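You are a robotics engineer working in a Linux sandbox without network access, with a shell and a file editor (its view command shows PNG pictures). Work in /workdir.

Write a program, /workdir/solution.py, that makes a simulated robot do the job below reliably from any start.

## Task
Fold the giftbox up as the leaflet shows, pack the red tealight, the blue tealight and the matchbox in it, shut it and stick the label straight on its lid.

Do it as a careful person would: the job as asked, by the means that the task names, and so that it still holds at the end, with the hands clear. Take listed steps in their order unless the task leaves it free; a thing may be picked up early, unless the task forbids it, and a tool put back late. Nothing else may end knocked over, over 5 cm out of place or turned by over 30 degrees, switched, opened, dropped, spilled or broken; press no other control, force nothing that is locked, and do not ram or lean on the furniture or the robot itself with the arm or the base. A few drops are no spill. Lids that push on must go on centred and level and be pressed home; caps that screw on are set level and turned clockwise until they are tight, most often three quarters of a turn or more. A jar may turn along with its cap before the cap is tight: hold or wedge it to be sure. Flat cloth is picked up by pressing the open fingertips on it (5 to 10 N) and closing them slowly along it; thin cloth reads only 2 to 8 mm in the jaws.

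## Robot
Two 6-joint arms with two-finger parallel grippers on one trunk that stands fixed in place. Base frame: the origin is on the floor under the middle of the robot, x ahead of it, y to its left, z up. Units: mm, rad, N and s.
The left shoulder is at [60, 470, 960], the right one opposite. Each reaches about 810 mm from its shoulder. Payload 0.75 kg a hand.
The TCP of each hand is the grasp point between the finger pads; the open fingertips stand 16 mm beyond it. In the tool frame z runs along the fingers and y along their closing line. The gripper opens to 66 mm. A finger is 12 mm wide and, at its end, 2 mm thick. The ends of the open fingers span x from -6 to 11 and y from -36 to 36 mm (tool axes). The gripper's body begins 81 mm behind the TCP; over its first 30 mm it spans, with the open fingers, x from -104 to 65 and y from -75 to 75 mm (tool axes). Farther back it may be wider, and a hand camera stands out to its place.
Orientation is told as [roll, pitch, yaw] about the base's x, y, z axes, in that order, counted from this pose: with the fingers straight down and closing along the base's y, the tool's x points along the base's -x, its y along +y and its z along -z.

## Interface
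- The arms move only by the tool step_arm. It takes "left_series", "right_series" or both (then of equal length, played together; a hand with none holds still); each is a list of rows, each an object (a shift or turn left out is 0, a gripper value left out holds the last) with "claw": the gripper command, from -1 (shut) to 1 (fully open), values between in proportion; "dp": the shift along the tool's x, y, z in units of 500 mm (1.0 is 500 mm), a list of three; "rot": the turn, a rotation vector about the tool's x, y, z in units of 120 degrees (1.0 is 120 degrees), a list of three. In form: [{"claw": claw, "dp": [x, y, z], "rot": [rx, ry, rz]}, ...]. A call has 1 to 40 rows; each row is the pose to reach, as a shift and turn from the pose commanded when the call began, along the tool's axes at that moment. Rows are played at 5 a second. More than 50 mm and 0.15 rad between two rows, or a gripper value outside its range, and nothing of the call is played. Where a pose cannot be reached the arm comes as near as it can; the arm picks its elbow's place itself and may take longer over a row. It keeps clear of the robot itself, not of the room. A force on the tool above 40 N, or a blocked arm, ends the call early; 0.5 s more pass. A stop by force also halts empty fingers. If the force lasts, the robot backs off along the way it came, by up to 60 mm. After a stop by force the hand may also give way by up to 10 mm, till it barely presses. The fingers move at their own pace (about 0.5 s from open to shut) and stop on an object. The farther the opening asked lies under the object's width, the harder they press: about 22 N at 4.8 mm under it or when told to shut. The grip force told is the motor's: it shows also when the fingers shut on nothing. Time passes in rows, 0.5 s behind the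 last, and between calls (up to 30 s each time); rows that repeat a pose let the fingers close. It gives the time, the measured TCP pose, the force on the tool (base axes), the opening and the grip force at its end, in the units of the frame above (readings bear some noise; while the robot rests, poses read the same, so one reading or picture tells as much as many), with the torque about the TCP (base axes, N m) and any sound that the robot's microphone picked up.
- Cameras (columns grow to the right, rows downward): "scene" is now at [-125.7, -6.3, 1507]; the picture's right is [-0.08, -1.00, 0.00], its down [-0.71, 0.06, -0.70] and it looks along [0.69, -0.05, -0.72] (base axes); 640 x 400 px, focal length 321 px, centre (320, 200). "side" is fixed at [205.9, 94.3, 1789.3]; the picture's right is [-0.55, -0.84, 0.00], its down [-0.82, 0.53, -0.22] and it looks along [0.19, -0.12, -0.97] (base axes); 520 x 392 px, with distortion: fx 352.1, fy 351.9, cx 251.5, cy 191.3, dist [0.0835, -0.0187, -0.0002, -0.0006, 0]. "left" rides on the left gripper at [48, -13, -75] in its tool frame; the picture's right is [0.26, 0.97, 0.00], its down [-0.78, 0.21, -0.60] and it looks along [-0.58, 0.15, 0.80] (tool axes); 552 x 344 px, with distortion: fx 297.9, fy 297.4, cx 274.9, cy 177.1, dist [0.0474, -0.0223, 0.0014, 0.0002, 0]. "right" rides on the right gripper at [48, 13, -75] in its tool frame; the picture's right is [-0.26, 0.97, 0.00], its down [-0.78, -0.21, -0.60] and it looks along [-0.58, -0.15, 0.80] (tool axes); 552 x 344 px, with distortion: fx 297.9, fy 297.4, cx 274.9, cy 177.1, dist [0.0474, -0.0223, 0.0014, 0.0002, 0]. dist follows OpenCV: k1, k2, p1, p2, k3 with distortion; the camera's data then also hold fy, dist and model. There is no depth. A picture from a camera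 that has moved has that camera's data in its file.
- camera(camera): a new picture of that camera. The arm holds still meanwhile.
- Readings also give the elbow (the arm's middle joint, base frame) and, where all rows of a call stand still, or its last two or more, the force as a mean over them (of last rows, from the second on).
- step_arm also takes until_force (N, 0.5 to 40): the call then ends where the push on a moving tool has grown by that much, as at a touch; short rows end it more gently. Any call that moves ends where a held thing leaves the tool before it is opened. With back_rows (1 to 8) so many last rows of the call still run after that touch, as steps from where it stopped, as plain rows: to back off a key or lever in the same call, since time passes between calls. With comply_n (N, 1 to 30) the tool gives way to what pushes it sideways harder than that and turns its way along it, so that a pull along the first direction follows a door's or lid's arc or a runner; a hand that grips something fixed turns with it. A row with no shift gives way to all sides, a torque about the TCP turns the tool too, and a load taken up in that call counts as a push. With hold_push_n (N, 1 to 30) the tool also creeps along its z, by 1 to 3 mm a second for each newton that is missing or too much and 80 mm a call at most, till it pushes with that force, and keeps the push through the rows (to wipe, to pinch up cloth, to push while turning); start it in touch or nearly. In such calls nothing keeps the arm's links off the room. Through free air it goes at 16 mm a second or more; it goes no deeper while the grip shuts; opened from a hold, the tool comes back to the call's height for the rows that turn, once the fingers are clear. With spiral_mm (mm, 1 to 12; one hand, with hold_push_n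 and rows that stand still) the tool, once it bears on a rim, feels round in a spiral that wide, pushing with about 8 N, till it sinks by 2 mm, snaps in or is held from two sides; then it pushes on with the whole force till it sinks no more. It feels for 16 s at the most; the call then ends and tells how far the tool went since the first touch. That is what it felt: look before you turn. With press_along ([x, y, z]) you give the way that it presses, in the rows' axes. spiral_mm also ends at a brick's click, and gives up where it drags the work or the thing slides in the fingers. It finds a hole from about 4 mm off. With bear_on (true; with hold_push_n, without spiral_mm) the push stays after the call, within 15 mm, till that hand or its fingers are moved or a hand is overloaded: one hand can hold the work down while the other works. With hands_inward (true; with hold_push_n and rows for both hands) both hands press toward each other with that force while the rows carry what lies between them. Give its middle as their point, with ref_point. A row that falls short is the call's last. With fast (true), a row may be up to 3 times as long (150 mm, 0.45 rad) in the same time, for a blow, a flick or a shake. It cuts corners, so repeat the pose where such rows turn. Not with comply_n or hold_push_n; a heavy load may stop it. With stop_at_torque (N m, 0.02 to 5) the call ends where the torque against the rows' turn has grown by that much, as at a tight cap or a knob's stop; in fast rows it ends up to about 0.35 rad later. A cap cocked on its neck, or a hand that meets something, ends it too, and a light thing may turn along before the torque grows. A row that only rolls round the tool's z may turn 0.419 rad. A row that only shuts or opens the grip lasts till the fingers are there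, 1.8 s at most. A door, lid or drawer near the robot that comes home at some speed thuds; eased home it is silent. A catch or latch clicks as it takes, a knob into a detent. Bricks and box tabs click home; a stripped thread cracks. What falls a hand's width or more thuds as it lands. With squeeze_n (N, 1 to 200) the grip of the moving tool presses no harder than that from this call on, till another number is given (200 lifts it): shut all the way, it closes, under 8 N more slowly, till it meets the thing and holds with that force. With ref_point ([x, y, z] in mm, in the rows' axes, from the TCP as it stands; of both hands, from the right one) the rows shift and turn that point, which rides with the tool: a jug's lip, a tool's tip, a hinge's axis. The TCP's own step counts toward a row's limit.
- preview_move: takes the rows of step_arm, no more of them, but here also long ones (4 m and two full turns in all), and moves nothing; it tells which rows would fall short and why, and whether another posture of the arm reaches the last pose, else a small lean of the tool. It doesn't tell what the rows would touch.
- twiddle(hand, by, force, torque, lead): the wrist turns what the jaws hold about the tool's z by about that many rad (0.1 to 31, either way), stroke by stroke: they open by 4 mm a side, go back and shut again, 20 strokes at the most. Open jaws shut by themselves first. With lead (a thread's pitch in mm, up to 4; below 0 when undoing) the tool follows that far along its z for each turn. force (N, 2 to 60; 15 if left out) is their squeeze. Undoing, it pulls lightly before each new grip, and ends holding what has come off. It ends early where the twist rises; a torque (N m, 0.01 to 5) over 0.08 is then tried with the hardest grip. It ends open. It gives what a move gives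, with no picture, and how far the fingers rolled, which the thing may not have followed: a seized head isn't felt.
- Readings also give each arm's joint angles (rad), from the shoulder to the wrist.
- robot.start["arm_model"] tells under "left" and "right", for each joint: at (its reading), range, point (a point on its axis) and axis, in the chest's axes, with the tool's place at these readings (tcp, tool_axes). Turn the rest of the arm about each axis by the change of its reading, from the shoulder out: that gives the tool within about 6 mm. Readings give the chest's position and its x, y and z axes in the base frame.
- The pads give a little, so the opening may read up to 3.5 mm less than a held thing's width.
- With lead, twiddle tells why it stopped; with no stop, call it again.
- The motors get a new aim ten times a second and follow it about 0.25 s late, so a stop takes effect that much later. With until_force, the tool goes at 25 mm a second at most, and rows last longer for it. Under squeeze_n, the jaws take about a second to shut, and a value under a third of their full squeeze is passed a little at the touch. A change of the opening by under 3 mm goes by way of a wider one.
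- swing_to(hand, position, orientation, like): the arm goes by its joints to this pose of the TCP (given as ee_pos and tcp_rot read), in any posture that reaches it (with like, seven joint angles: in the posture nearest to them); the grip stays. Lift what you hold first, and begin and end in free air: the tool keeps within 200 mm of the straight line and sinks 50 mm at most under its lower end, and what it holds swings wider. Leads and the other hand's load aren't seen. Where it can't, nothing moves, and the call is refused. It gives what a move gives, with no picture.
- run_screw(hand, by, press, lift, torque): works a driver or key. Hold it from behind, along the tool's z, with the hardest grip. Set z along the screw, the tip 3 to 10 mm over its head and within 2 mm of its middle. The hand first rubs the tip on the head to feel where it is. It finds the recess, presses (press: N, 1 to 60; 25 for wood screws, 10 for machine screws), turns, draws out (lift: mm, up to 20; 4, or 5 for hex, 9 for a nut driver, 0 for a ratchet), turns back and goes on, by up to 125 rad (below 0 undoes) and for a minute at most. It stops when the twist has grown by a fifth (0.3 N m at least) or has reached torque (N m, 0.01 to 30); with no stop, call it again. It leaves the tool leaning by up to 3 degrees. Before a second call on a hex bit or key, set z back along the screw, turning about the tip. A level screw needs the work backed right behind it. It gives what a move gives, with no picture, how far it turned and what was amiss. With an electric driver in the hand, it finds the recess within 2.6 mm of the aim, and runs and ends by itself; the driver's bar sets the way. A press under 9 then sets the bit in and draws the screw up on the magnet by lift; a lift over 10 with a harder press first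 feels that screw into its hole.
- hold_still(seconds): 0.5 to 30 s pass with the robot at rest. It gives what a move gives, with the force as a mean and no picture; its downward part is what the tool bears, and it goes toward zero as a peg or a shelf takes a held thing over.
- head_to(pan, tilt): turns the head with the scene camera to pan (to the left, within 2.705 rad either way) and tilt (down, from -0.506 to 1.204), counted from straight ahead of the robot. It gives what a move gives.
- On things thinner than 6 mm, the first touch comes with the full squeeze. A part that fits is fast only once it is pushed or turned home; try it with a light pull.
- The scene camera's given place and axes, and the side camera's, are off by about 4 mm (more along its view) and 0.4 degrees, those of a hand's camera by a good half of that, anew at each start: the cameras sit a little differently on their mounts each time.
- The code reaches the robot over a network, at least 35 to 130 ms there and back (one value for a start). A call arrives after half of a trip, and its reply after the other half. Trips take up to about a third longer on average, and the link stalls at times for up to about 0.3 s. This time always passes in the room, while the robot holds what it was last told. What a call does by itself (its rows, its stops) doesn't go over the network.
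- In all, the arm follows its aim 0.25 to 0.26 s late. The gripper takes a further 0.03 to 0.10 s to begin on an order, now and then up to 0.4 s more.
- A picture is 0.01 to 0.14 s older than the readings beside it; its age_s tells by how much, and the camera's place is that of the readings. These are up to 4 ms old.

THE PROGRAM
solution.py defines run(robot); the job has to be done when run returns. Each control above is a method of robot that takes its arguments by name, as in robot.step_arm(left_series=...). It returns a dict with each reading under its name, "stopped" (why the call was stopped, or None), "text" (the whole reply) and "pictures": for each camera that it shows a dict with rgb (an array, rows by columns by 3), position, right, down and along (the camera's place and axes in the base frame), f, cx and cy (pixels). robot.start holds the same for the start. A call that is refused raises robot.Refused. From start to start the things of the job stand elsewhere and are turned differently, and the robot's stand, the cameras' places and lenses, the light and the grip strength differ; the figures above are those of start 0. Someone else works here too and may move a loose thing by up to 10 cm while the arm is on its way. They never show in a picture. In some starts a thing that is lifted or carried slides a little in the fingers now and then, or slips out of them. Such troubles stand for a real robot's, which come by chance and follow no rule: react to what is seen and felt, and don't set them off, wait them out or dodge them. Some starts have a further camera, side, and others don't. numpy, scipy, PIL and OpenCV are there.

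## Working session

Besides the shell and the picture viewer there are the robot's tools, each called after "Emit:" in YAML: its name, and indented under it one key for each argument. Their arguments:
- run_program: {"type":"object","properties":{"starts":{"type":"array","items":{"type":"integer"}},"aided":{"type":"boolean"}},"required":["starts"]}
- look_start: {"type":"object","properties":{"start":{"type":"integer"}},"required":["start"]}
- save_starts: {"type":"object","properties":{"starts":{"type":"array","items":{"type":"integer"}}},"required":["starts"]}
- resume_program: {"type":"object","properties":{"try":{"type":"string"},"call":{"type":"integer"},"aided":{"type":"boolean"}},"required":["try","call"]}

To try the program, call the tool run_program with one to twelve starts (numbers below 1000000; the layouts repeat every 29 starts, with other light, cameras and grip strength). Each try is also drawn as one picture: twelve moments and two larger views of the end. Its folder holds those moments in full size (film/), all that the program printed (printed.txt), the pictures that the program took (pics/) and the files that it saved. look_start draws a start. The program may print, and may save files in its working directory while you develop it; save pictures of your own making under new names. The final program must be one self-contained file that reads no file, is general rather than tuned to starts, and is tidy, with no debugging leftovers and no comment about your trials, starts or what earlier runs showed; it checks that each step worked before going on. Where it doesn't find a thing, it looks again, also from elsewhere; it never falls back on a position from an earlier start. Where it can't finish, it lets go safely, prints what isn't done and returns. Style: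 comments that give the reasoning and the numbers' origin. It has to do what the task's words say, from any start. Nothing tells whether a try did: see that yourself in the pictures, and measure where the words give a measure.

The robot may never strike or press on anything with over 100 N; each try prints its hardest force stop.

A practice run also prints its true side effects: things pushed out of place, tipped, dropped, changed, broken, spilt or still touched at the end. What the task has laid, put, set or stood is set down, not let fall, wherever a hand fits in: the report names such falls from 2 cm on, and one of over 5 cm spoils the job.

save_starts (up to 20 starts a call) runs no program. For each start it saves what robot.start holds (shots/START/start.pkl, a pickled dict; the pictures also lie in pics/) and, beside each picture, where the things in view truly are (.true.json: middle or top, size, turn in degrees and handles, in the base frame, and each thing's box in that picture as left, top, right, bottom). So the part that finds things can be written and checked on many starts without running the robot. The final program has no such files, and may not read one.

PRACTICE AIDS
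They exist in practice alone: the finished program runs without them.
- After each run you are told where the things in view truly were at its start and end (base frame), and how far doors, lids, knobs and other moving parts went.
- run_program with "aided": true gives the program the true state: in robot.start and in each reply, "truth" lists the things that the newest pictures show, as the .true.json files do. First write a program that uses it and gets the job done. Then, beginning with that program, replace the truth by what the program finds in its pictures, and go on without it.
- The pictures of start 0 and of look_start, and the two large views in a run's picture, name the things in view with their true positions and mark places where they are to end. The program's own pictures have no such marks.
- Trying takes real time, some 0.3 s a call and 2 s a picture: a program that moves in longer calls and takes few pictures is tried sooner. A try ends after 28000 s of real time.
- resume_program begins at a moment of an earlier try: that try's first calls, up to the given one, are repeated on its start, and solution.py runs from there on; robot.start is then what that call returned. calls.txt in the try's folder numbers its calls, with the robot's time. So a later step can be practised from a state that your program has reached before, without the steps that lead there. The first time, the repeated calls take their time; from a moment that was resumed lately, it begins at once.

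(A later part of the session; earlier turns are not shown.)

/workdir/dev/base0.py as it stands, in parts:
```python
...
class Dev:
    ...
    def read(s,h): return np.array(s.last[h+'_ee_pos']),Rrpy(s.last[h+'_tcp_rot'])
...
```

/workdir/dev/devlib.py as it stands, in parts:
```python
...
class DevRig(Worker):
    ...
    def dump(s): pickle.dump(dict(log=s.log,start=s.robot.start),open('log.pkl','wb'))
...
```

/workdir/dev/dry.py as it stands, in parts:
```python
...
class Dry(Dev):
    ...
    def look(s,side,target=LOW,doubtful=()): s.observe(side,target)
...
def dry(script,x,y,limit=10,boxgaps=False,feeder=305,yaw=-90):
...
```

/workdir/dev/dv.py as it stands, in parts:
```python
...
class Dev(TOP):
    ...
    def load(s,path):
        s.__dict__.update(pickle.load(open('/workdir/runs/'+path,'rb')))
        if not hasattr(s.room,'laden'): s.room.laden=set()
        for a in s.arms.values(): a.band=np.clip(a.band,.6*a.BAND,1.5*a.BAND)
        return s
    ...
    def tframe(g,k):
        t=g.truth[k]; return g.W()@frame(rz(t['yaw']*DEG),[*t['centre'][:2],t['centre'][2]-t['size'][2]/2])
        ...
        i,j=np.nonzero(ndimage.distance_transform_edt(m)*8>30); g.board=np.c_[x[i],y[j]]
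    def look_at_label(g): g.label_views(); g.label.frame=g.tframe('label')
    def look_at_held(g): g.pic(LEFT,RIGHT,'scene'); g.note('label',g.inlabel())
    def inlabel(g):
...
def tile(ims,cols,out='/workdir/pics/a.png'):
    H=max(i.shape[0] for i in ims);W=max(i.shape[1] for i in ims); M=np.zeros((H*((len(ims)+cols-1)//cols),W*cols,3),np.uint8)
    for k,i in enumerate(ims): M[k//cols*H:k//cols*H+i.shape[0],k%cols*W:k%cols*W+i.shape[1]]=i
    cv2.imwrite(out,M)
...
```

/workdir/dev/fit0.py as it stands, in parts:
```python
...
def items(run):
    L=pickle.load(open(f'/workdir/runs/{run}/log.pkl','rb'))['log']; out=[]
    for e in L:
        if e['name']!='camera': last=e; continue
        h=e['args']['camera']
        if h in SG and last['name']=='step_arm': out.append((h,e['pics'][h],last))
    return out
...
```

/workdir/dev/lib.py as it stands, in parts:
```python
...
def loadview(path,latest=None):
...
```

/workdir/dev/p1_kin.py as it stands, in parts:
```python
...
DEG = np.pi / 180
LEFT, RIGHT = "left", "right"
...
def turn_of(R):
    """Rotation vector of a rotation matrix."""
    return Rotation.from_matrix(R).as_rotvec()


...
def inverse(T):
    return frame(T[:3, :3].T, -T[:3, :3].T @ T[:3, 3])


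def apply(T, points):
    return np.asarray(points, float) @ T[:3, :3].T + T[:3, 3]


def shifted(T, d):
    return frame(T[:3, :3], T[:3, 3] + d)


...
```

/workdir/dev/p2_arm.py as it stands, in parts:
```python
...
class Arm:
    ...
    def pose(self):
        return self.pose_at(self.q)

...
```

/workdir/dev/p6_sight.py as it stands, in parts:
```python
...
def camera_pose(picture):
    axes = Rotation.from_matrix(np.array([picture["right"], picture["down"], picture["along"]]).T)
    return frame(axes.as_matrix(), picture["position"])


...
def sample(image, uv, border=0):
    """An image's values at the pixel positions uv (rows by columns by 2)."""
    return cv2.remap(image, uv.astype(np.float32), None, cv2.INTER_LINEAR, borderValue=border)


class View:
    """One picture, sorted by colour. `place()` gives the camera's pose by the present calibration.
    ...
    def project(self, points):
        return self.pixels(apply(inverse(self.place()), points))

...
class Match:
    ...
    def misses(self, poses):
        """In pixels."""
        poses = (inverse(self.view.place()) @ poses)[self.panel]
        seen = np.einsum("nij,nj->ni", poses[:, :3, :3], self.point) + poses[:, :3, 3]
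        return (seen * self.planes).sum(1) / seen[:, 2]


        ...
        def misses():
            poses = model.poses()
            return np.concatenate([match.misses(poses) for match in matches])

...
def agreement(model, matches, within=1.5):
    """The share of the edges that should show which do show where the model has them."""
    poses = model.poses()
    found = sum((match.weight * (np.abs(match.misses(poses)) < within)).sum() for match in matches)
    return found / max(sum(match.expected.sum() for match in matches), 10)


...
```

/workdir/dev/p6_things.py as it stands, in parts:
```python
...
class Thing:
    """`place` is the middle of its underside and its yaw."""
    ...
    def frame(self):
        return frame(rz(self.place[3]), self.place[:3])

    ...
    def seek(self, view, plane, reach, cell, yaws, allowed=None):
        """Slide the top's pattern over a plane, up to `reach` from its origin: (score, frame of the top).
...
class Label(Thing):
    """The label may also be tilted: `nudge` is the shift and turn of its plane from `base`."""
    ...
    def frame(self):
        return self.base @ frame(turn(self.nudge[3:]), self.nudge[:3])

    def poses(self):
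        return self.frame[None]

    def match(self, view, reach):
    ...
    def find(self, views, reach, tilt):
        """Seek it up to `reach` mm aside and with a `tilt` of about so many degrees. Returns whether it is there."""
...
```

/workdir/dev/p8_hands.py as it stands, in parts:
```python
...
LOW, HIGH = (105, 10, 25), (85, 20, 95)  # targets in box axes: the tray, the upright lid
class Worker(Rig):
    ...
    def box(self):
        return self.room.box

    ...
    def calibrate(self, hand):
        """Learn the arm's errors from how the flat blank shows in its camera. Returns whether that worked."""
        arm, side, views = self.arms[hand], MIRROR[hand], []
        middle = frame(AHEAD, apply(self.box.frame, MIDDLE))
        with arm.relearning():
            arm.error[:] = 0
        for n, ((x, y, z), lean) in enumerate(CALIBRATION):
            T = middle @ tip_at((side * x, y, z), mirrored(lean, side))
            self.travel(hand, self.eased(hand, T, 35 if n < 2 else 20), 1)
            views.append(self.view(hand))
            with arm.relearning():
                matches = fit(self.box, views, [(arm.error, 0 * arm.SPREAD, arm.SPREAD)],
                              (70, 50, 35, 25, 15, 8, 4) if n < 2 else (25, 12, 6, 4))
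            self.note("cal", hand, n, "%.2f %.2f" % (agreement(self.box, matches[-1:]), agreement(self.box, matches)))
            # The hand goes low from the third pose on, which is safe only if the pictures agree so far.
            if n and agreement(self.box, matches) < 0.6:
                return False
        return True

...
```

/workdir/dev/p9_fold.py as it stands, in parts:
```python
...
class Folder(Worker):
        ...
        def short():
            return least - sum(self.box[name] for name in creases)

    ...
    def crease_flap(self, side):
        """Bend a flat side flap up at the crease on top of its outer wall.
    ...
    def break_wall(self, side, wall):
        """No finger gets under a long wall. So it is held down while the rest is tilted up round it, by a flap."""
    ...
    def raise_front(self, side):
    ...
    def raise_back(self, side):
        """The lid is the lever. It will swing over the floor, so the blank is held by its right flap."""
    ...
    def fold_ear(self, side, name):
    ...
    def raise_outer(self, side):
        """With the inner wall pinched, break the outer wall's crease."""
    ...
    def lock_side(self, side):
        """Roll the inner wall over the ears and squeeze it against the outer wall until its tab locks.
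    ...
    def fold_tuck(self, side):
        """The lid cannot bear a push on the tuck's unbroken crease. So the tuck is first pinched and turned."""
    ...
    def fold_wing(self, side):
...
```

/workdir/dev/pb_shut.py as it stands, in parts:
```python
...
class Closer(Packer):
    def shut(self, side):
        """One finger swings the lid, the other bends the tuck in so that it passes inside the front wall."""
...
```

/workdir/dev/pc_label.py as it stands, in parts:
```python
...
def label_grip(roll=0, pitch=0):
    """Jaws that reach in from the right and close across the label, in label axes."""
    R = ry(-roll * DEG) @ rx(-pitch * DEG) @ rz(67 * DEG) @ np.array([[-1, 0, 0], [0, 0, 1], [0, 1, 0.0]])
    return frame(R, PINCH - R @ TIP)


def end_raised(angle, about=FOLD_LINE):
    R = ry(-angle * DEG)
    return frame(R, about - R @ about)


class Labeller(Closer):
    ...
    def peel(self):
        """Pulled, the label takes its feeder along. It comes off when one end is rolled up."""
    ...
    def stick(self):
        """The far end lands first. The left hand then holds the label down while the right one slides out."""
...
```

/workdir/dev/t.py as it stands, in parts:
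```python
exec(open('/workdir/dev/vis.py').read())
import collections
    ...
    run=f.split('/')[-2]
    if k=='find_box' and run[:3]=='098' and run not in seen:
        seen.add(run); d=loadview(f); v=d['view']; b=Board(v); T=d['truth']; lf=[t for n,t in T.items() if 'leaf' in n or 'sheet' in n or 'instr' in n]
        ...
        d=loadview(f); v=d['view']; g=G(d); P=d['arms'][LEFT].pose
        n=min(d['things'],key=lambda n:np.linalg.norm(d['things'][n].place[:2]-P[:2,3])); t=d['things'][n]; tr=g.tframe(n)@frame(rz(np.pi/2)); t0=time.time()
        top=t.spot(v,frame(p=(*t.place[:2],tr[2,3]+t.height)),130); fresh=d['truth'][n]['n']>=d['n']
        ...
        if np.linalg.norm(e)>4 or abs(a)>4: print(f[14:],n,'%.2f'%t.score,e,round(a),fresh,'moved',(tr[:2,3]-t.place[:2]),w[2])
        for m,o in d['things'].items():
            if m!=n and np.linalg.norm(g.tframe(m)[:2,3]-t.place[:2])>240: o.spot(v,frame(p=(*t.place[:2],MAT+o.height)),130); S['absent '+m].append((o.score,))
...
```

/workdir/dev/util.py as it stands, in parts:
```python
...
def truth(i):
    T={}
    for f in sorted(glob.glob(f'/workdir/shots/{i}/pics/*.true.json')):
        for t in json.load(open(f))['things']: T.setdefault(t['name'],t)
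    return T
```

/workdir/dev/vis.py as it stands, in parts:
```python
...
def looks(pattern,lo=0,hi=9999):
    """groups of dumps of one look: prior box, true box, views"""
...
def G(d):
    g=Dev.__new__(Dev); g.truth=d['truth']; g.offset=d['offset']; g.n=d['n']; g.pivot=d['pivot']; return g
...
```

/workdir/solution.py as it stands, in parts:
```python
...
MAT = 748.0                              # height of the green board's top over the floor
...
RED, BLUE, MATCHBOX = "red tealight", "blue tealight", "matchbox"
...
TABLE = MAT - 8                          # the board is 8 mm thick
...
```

```bash
cd /workdir/dev; cat > t2.py <<'EOF'
exec(open('/workdir/dev/vis.py').read())
idx=pickle.load(open('idx.pkl','rb')); ims=[]
def show(L,v):
    im=v.rgb.clip(0,255).astype(np.uint8)[:,:,::-1].copy(); m=L.match(v,3); ok=(m.weight>0)&(abs(m.misses(L.poses()))<1.5)
    for p,o in zip(v.project(apply(L.frame,m.point)),ok): cv2.circle(im,tuple(np.rint(p).astype(int)),2,(0,255,255) if o else (255,0,0),-1)
    return cv2.resize(im[::-1,::-1],None,fx=.7,fy=.7,interpolation=cv2.INTER_AREA)
def rel(A,B): D=inverse(A)@B; return np.r_[D[:3,3],turn_of(D[:3,:3])/DEG]
for run in sorted({f.split('/')[-2] for f,k,c,w in idx if k=='label_views'}):
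    D=[loadview(f) for f,k,c,w in idx if k=='label_views' and f.split('/')[-2]==run]; g=G(D[1]); tr=g.tframe('label')
    L=Label(shifted(tr,[15,-12,0])); L.base[2,3]=823; ok=L.find([d['view'] for d in D],60,1.5); print(run,ok,'%.2f %.2f'%(L.score,agreement(L,[L.match(d['view'],3) for d in D])),rel(tr,L.frame),end=' | ')
    d=[loadview(f) for f,k,c,w in idx if k=='look_at_held' and c=='left' and f.split('/')[-2]==run][0]; g=G(d); B=d['box'].frame
    ex=d['arms'][RIGHT].pose@inverse(label_grip()); H=Label(ex@end_raised(6)); ok=H.find([d['view']],25,5)
    print(ok,'%.2f %.2f'%(H.score,agreement(H,[H.match(d['view'],3)])),rel(ex,H.frame),'edge',apply(inverse(B)@H.frame,[-37.5,0,0]),'true c',apply(inverse(B),g.tframe('label')[:3,3]+[0,0,g.truth['label']['size'][2]/2])-apply(inverse(B),H.frame[:3,3]))
    print('   ',[l for l in open('/workdir/runs/%s/printed.txt'%run) if 'DONE' in l][0][:60].strip(), 'yaw',np.degrees(np.arctan2(*((B[:3,:3].T@H.frame[:3,1])*[-1,1,1])[:2])).round(1))
    if len(ims)<6: ims+=[show(L,D[0]['view']),show(H,d['view'])]
tile(ims,3)
EOF
python3 t2.py
```

```text
097_start10 True 1.65 0.92 [ 0.3  1.  -0.5  0.2  0.1  0.5] | True 1.07 0.86 [-1.4  0.8 -2.3 -5.1 -4.   1.2] edge [-18.4   1.1  55.1] true c [ 1.5 -0.2 -1. ]
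    DONE label [18.9  2.  47. ] yaw 1.0 tilt 3 size [75.0, 62.0, yaw -1.6
098_start1 True 1.65 0.91 [ 0.8 -3.  -0.  -0.3 -0.1 -0.6] | True 1.12 0.89 [-2.6 -2.2  0.2  0.4 -2.6 -0.5] edge [-21.5  -0.9  58.4] true c [ 2.2 -0.3 -0.5]
    DONE label [18.  -1.6 47. ] yaw -1.0 tilt 3 size [75.0, 62.0 yaw -0.0
098_start12 True 1.58 0.94 [ 2.  -0.3  0.6  0.   0.2 -0.1] | True 1.10 0.87 [-1.3 -1.9 -2.3 -4.4 -4.   0.5] edge [-18.3  -0.7  55.2] true c [ 1.5  0.9 -0.1]
    DONE label [20.   0.3 47. ] yaw 1.0 tilt 3 size [75.0, 62.0, yaw -1.9
098_start14 True 1.56 0.86 [ 1.2 -3.5  0.7  0.  -0.3 -0.6] | True 1.13 0.91 [-1.6 -2.9  1.1 -0.2 -3.  -0.4] edge [-19.3  -3.1  57.2] true c [ 1.3 -0.2 -1.6]
    DONE label [18.1 -3.4 47. ] yaw 0.0 tilt 3 size [75.0, 62.0, yaw -0.4
098_start16 True 1.62 0.92 [ 1.2 -2.5  0.3 -0.  -0.5 -0.3] | True 1.07 0.86 [-1.3 -2.6 -4.5 -3.5 -3.8 -0.3] edge [-17.6  -1.7  53.1] true c [ 0.9 -0.2  0. ]
    DONE label [20.1 -1.3 47. ] yaw 1.0 tilt 3 size [75.0, 62.0, yaw -1.6
098_start5 True 1.67 0.93 [ 1.6 -1.1 -0.5  0.5  0.4  0. ] | True 1.10 0.90 [-2.2 -2.2 -0.1 -0.7 -2.7  2.1] edge [-20.4  -3.5  57.3] true c [ 2.2  0.  -0.5]
    DONE label [20. -2. 47.] yaw 2.0 tilt 3 size [75.0, 62.0, 0. yaw 1.6
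```

View /workdir/pics/a.png

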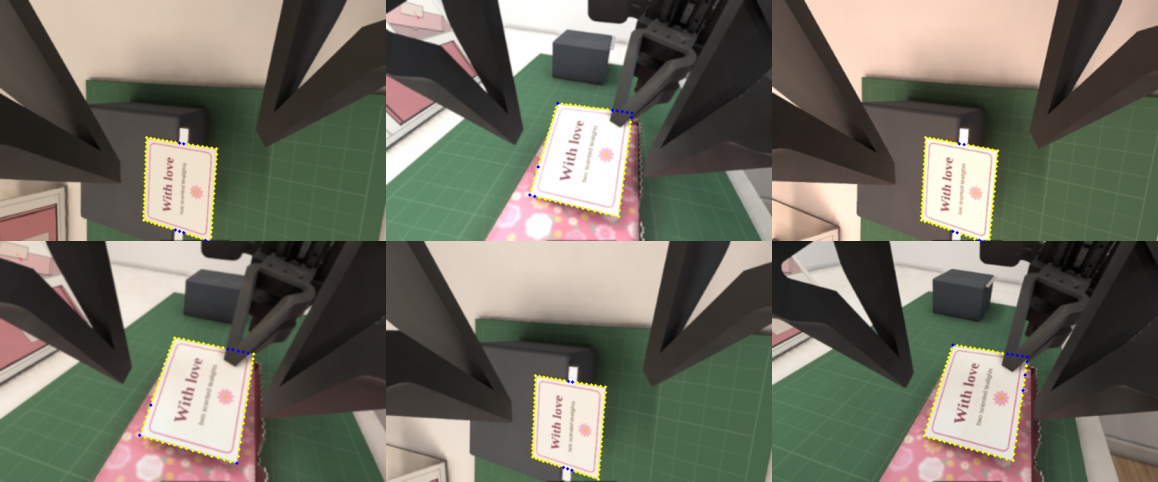

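```bash
cd /workdir/dev; sed -i "s/t=d\['things'\]\[n\]; tr/t=Thing(n,d['things'][n].place); tr/; s/for m,o in d\['things'\].items():/for m,o in [(m,Thing(m,np.zeros(4))) for m in d['things']]:/" t.py; python3 t.py 2>&1 | cut -c1-200; cat > t2.py <<'EOF'
exec(open('/workdir/dev/vis.py').read())
import json
ims=[]
for k in range(29):
    s=pickle.load(open('/workdir/shots/%d/start.pkl'%k,'rb')); pic=s['pictures']['scene']; Gc=camera_pose(pic); v=View(pic,lambda:Gc)
    T=json.load(open(glob.glob('/workdir/shots/%d/pics/*scene.true.json'%k)[0])); T=T if isinstance(T,list) else T['things']; T={short(t['name']):t for t in T}
    l=np.array(T['label']['centre']); y,z=np.meshgrid(np.arange(200,-200,-2.),np.arange(880,735,-2.))
    P=np.dstack([l[0]+11+175+110+(z-740)*.26,l[1]+305+y,z]); ims.append(sample(v.rgb,v.project(P)).clip(0,255).astype(np.uint8)[:,:,::-1])
tile(ims,6)
EOF
python3 t2.py
```

```text
097_start16/view_053.pkl matchbox 1.28 [118.  10.] -12 True moved [0. 0.] pick
097_start25/view_052.pkl matchbox 1.19 [33.  7.] -54 True moved [0. 0.] pick
097_start25/view_054.pkl matchbox 1.17 [ 40. -11.] -50 True moved [0. 0.] pick
098_start1/view_449.pkl blue tealight 0.90 [-7.3  8.7] 0 True moved [ 31.3 -30.7] pick
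098_start16/view_053.pkl matchbox 1.29 [118.  11.] -12 True moved [0. 0.] pick
098_start16/view_056.pkl matchbox 1.23 [  94. -124.] -12 True moved [0. 0.] pick
098_start18/view_054.pkl red tealight 0.89 [-16.1  19.9] 0 True moved [ 34.1 -38.9] pick
098_start18/view_058.pkl red tealight none 0.46 True [0. 0.] find
098_start18/view_060.pkl red tealight none 0.54 True [0. 0.] find
098_start18/view_062.pkl red tealight none 0.49 True [0. 0.] find
098_start18/view_064.pkl red tealight none 0.49 True [0. 0.] find
098_start18/view_066.pkl red tealight none 0.49 True [0. 0.] find
098_start24/view_052.pkl blue tealight 0.79 [-3.  3.] 0 True moved [0. 0.] pick
098_start24/view_054.pkl blue tealight 0.74 [-3.  3.] 0 True moved [0. 0.] pick
098_start24/view_067.pkl blue tealight 0.93 [-3.3  3.5] 0 True moved [ 3.3 -4.5] find
098_start24/view_069.pkl matchbox 1.37 [-16.   2.] 0 True moved [0. 0.] pick
098_start25/view_050.pkl matchbox 1.21 [ 32. -40.] -52 True moved [0. 0.] pick
098_start25/view_540.pkl red tealight 0.87 [19.  7.] 0 True moved [-45. -17.] pick
098_start5/view_446.pkl matchbox 0.99 [-112.5  207. ] 90 True moved [   5.5 -297. ] find
[] ['giftbox', 'red tealight', 'inside', 'blue tealight', 'matchbox', 'label', 'Rout', 'Rfear', 'f', 'Rwall top', 'Rbear', 'b', 'green project board', 'Rin', 'Rwing', 'lid', 'label feeder']
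red tealight 42 [0.73 0.61 0.   0.01] [0.89 1.51 0.   0.01] [ 0.94 25.61  0.    0.01]
absent blue tealight 34 [0.] [0.] [0.]
blue tealight 74 [0.74 0.   0.   0.01] [0.9  1.41 0.   0.01] [ 0.96 11.36  0.    0.01]
absent red tealight 28 [0.] [0.] [0.2]
matchbox 63 [0.99 0.07 0.02 0.06] [1.6  1.49 0.81 0.07] [  1.69 235.57  89.71   0.07]
absent matchbox 53 [0.51] [0.94] [1.23]
scene 12 [  0.74   0.7    4.12 306.   762.     0.     0.  ] [  0.84   0.82   8.94 342.   768.     0.     0.  ] [  0.89   0.86  16.49 354.13 776.75   0.     0.  ]
```

View /workdir/pics/a.png

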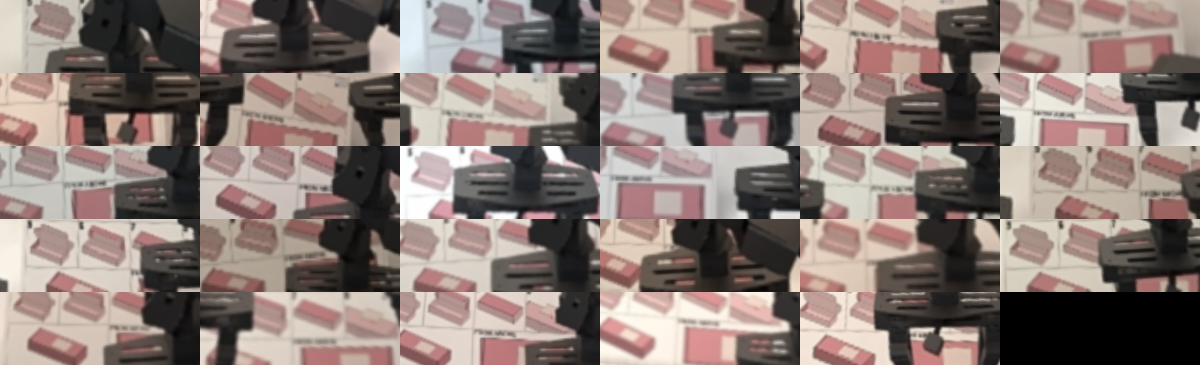

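```bash
cd /workdir/dev; cat > t2.py <<'EOF'
exec(open('/workdir/dev/vis.py').read())
ims=[]
for f in('098_start16/view_053','098_start16/view_056','097_start25/view_052','098_start25/view_050','098_start24/view_069','098_start18/view_058'):
    d=loadview('/workdir/runs/%s.pkl'%f); v=d['view']; g=G(d); tr=g.tframe(MATCHBOX); t=Thing(MATCHBOX,d['things'][MATCHBOX].place)
    _,top=t.seek(v,frame(p=(*t.place[:2],MAT+16)),130,2,np.arange(0,360,15)*DEG); im=v.rgb.clip(0,255).astype(np.uint8)[:,:,::-1].copy()
    for p in v.project(apply(top,np.c_[t.outline,0*t.outline[:,0]])): cv2.circle(im,tuple(p.astype(int)),2,(255,0,0),-1)
    cv2.circle(im,tuple(v.project(tr[:3,3]+[0,0,16]).astype(int)),5,(0,255,255),-1); ims.append(cv2.resize(im[::-1,::-1],None,fx=.7,fy=.7,interpolation=cv2.INTER_AREA))
tile(ims,3); print(d['truth']['green project board'],d['truth']['label feeder'])
EOF
python3 t2.py
```

```text
{'name': 'green project board', 'centre': [454.0, -50.0, 744.0], 'size': [780.0, 350.0, 8.0], 'yaw': -90.0, 'tilt': 0, 'foot_top_z': [740.0, 748.0], 'n': 58} {'name': 'label feeder', 'centre': [495.0, -355.0, 785.0], 'size': [120.0, 118.0, 75.0], 'yaw': -90.0, 'tilt': 0, 'foot_top_z': [748.0, 823.0], 'n': 58}
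```

View /workdir/pics/a.png

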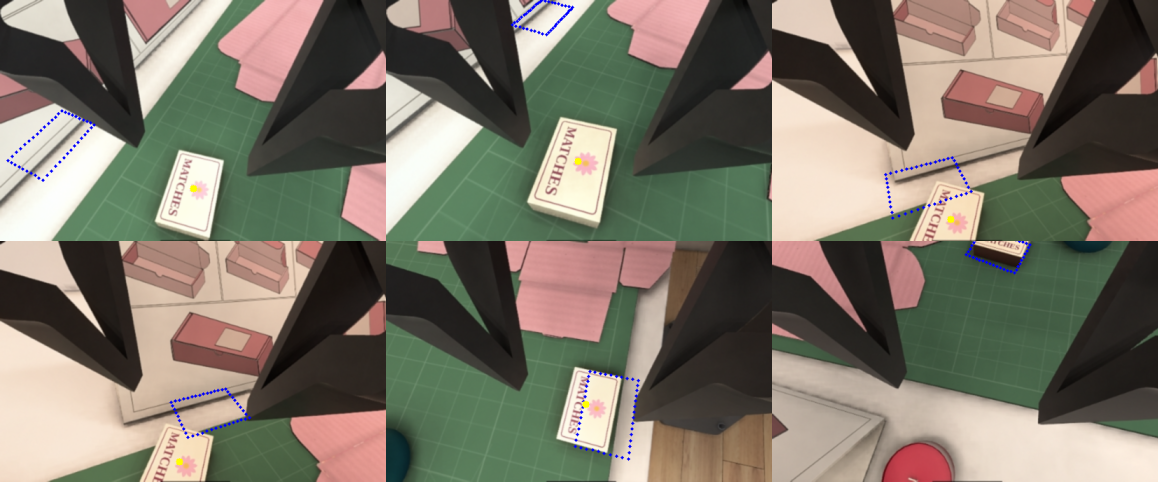

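```bash
cd /workdir/dev; cat > t2.py <<'EOF'
exec(open('/workdir/dev/vis.py').read())
idx=pickle.load(open('idx.pkl','rb')); ims=[]; seen=set()
for f,k,c,w in idx:
    run=f.split('/')[-2]
    if k=='find_box' and run[-2:] not in seen:
        seen.add(run[-2:]); d=loadview(f); v=d['view']; x,y=np.arange(900,480,-3.),np.arange(400,-400,-3.)
        im=sample(v.rgb,v.project(np.stack(np.meshgrid(x,y,[TABLE],indexing='ij'),-1)[:,:,0])).clip(0,255).astype(np.uint8)[:,:,::-1].copy()
        for q in(600,700,800): im[int((900-q)/3),::4]=(255,0,0)
        cv2.putText(im,run[9:],(2,14),0,.5,(0,0,255)); ims.append(im)
tile(ims,5)
EOF
python3 t2.py
```

```text
(no output)
```

View /workdir/pics/a.png

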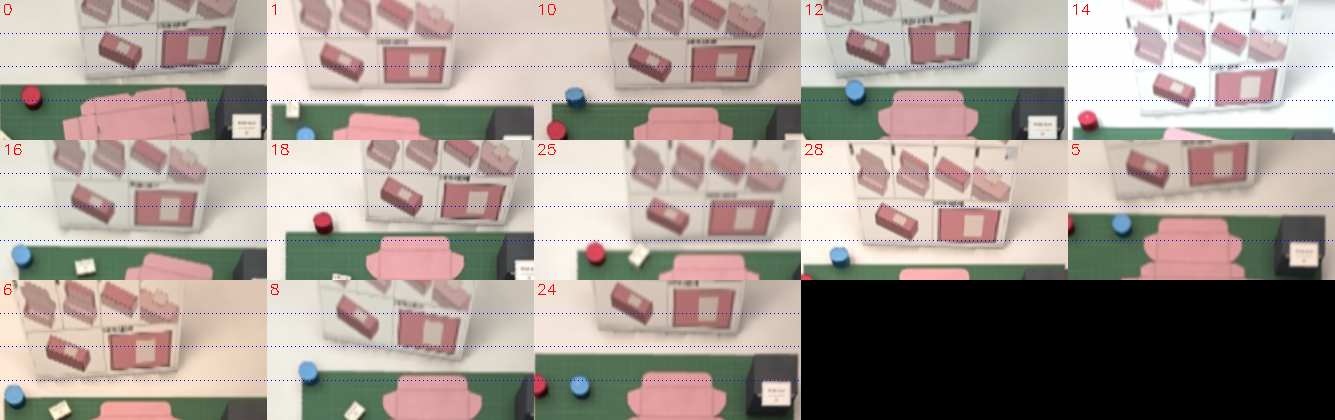

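```bash
cd /workdir/dev; cat > t2.py <<'EOF'
exec(open('/workdir/dev/vis.py').read())
ims=[]
for s in(14,28,25):
    log=open('/workdir/runs/098_start%d/log.txt'%s).read().split('\n'); l=[q for q in log if 'drag' in q]; print(s,[q[:110] for q in l])
    n=int(l[-1].split()[0]); d=loadview('/workdir/runs/098_start%d/view_%03d.pkl'%(s,n)); ims.append(cv2.resize(d['pic']['rgb'][60:260,170:470,::-1],None,fx=1.5,fy=1.5))
tile(ims,3)
EOF
python3 t2.py; cat > t.py <<'EOF'
exec(open('/workdir/dev/dry.py').read())
def s(g):
    g.crease_flap(-1); g.break_wall(-1,'front'); g.break_wall(-1,'back'); g.raise_front(-1); g.raise_back(-1); g.look(-1)
    g.fold_ear(-1,'back ear'); g.fold_ear(-1,'front ear'); g.box['front']=88; g.fold_ear(1,'back ear'); g.fold_ear(1,'front ear'); g.crease_flap(1)
    for side in(1,-1): g.raise_outer(side); g.heard=''; g.lock_side(side)
    g.look(-1,HIGH); g.fold_wing(1); g.fold_tuck(-1); g.fold_wing(-1); g.shut(-1); g.look(1); g.look(-1)
    g.look_at_label=g.label_views; g.look_at_held=lambda:0; g.peel(); g.stick()
for x in (345,320): dry(s,x,70,feeder=320)
EOF
python3 t.py
```

```text
14 ['103 dragged t179 l e[ 1.8 -2.4  0.1] F[-2 -5  1] o1.2 | Ltop 59, box off [-0.1 -7.  -0.9] t0', '113 ok drag [-6.   1.1 -0. ] -0.9110261067230089 t196 l e[-1.   0.9 -1.9] F[-1 -4  0] o65.7 | ']
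28 ['123 dragged t200 l e[ 0.5 -3.2  0. ] F[-2 -5  2] o0.9 | box off [ -1.  -10.5  -3. ] t0', '136 ok drag [-9.5  1.  -0.1] -2.970478725024462 t221 l e[-0.1  1.1 -2.6] F[-2 -3  0] o65.9 | ']
25 ['101 dragged t178 l e[ 3.3 -3.8  1.4] F[-4 -6  0] o1.1 | box off [ 2.  -9.7 -2. ] t0', '114 ok drag [-7.7 -2.  -0. ] -1.9833334740643493 t198 l e[-1.   0.8 -1.6] F[-2 -3  0] o66.0 | ']
(345, 70) time 861 cpu 34 break_wall:273 r deck 0; break_wall:280 r deck 0; raise_front:288 l deck -25; raise_front:289 l deck -21; raise_front:290 l deck -18; hold_floor:331 r deck 5; hold_floor:331 l deck 5; right_walls:353 r deck 5; right_walls:354 r deck 7; right_walls:355 r deck 8; right_walls:356 r deck 8; lock_side:412 r deck 9; right_walls:353 l deck 5; right_walls:354 l deck 7; right_walls:355 l deck 8; right_walls:356 l deck 8; lock_side:412 l deck 9; fold_wing:470 r deck -23; fold_wing:473 r deck -22; fold_wing:474 r deck -6; fold_wing:470 l deck -23; fold_wing:473 l deck -22; fold_wing:474 l deck -6; shut:38 l deck -2; shut:40 l deck -1; shut:42 l other 8; shut:44 l other 8; shut:46 l other 8; peel:37 r feeder 4; peel:40 r feeder -1; peel:41 r feeder -3; peel:43 r feeder -3; peel:45 r feeder 7; stick:62 r strain -46; stick:63 r strain -46; stick:67 r strain -47; stick:69 r strain -46; stick:75 r strain -46; stick:77 r strain -46; stick:79 r strain -46
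(320, 70) time 864 cpu 35 break_wall:273 r deck -16; break_wall:274 l deck 0; break_wall:278 l deck 7; break_wall:280 r deck -16; take_flap:258 l deck 2; take_flap:259 l deck 2; take_flap:261 l deck -5; break_wall:281 l deck -5; release_blank:203 l deck -5; release_blank:204 l deck -5; raise_front:288 l deck -33; raise_front:289 l deck -33; raise_front:290 l deck -28; raise_front:290 l strain 4; raise_front:293 l deck 6; raise_front:293 l strain 4; raise_front:294 l deck 6; raise_front:294 l strain 4; hold_floor:331 r deck -11; fold_ear:342 l strain 3; fold_ear:345 l strain 2; fold_ear:341 l deck 7; fold_ear:342 l deck 9; hold_floor:331 l deck -11; fold_ear:342 r strain 3; fold_ear:345 r strain 3; fold_ear:341 r deck 7; fold_ear:342 r deck 9; right_walls:353 r deck 5; right_walls:354 r deck 7; right_walls:355 r deck 8; right_walls:356 r deck 8; lock_side:412 r deck 7; right_walls:353 l deck 5; right_walls:354 l deck 7; right_walls:355 l deck 8; right_walls:356 l deck 8; lock_side:408 l strain 5; lock_side:412 l deck 7; fold_wing:470 r deck -44; fold_wing:473 r deck -44; fold_wing:474 r deck -15; fold_tuck:456 l deck 10; fold_tuck:458 l deck -2; fold_tuck:461 l deck -2; fold_wing:470 l deck -44; fold_wing:473 l deck -44; fold_wing:474 l deck -15; shut:38 l deck -16; shut:40 l deck -15; shut:42 l other 8; shut:44 l other 8; shut:46 l other 8; peel:37 r feeder 4; peel:40 r feeder -1; peel:41 r feeder -3; peel:43 r feeder -3; peel:45 r feeder 7; stick:62 r strain -53; stick:63 r strain -53; stick:67 r strain -53; stick:69 r strain -53; stick:75 r strain -53; stick:77 r deck 5; stick:77 r strain -53; stick:79 r strain -52
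```

View /workdir/pics/a.png

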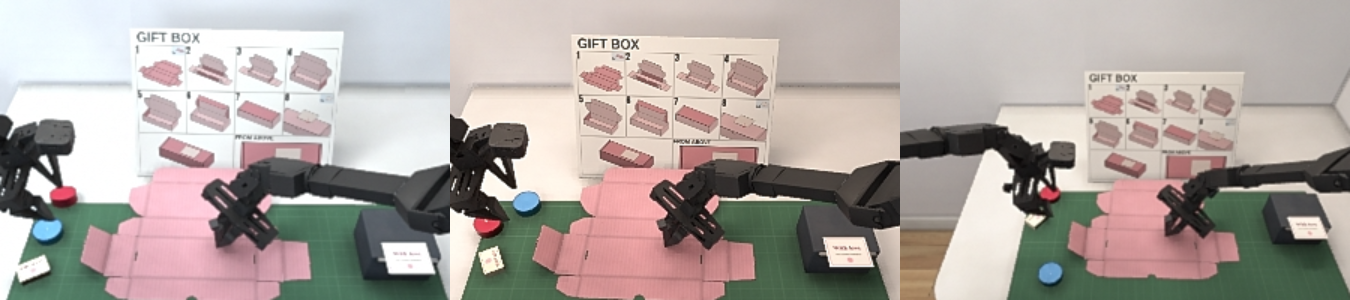

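```bash
cd /workdir/dev; cat > t2.py <<'EOF'
exec(open('/workdir/dev/vis.py').read())
import json
ims=[]
for k in range(29):
    s=pickle.load(open('/workdir/shots/%d/start.pkl'%k,'rb'))
    T=json.load(open(glob.glob('/workdir/shots/%d/pics/*scene.true.json'%k)[0])); T=T if isinstance(T,list) else T['things']; T={short(t['name']):t for t in T}
    if T['label']['centre'][0]>405: continue
    x,y=np.arange(700,500,-2.),np.arange(330,-330,-2.); P=np.stack(np.meshgrid(x,y,[TABLE],indexing='ij'),-1)[:,:,0]; best=None
    for c,pic in s['pictures'].items():
        Gc=camera_pose(pic); v=View(pic,lambda:Gc); im=sample(v.rgb,v.project(P))
        if c=='scene': base=im; 
        elif c=='side': best=im
    if best is not None: base=np.where((base.max(2)<75)[...,None],best,base)
    im=base.clip(0,255).astype(np.uint8)[:,:,::-1].copy()
    for q in(600,): im[int((700-q)/2),::5]=(255,0,0)
    cv2.putText(im,'%d %d'%(k,T['label']['centre'][0]),(2,14),0,.5,(0,0,255)); ims.append(im)
tile(ims,4)
EOF
python3 t2.py
```

```text
(no output)
```

View /workdir/pics/a.png

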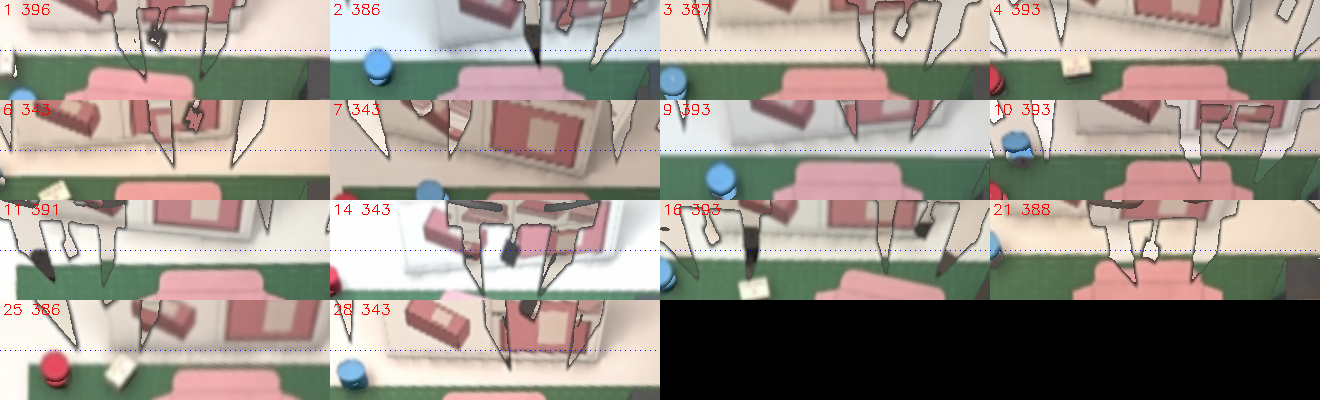

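```bash
cd /workdir/dev; cat > t2.py <<'EOF'
exec(open('/workdir/dev/vis.py').read())
ims=[]
for s,n in((14,113),(28,136)):
    L=list(looks('098_start%d'%s,n,n))[0]; T=L.dump['truth']; print({k:T[k]['now'] for k in('b','lid','tuck','f') if k in T},T['giftbox']['centre'],T['giftbox']['tilt'],L.dump['offset'])
    if s==14: ims+=[cv2.resize(v.rgb.clip(0,255).astype(np.uint8)[::-1,::-1,::-1],None,fx=.9,fy=.9) for v in L.views[1:]]
    else: ims.append(cv2.resize(L.views[0].rgb.clip(0,255).astype(np.uint8)[140:230,230:380,::-1],None,fx=3.3,fy=3.3,interpolation=cv2.INTER_CUBIC))
tile(ims,3)
EOF
python3 t2.py
```

```text
{'b': 2.9, 'lid': 2.2, 'tuck': -0.0, 'f': 0.2} [392.0, 61.0, 749.0] 0 [-13.   -2.9   0. ]
{'b': 3.8, 'lid': 3.2, 'tuck': 0.1, 'f': 0.1} [382.0, 61.0, 749.0] 0 [-6.4  1.3  0. ]
```

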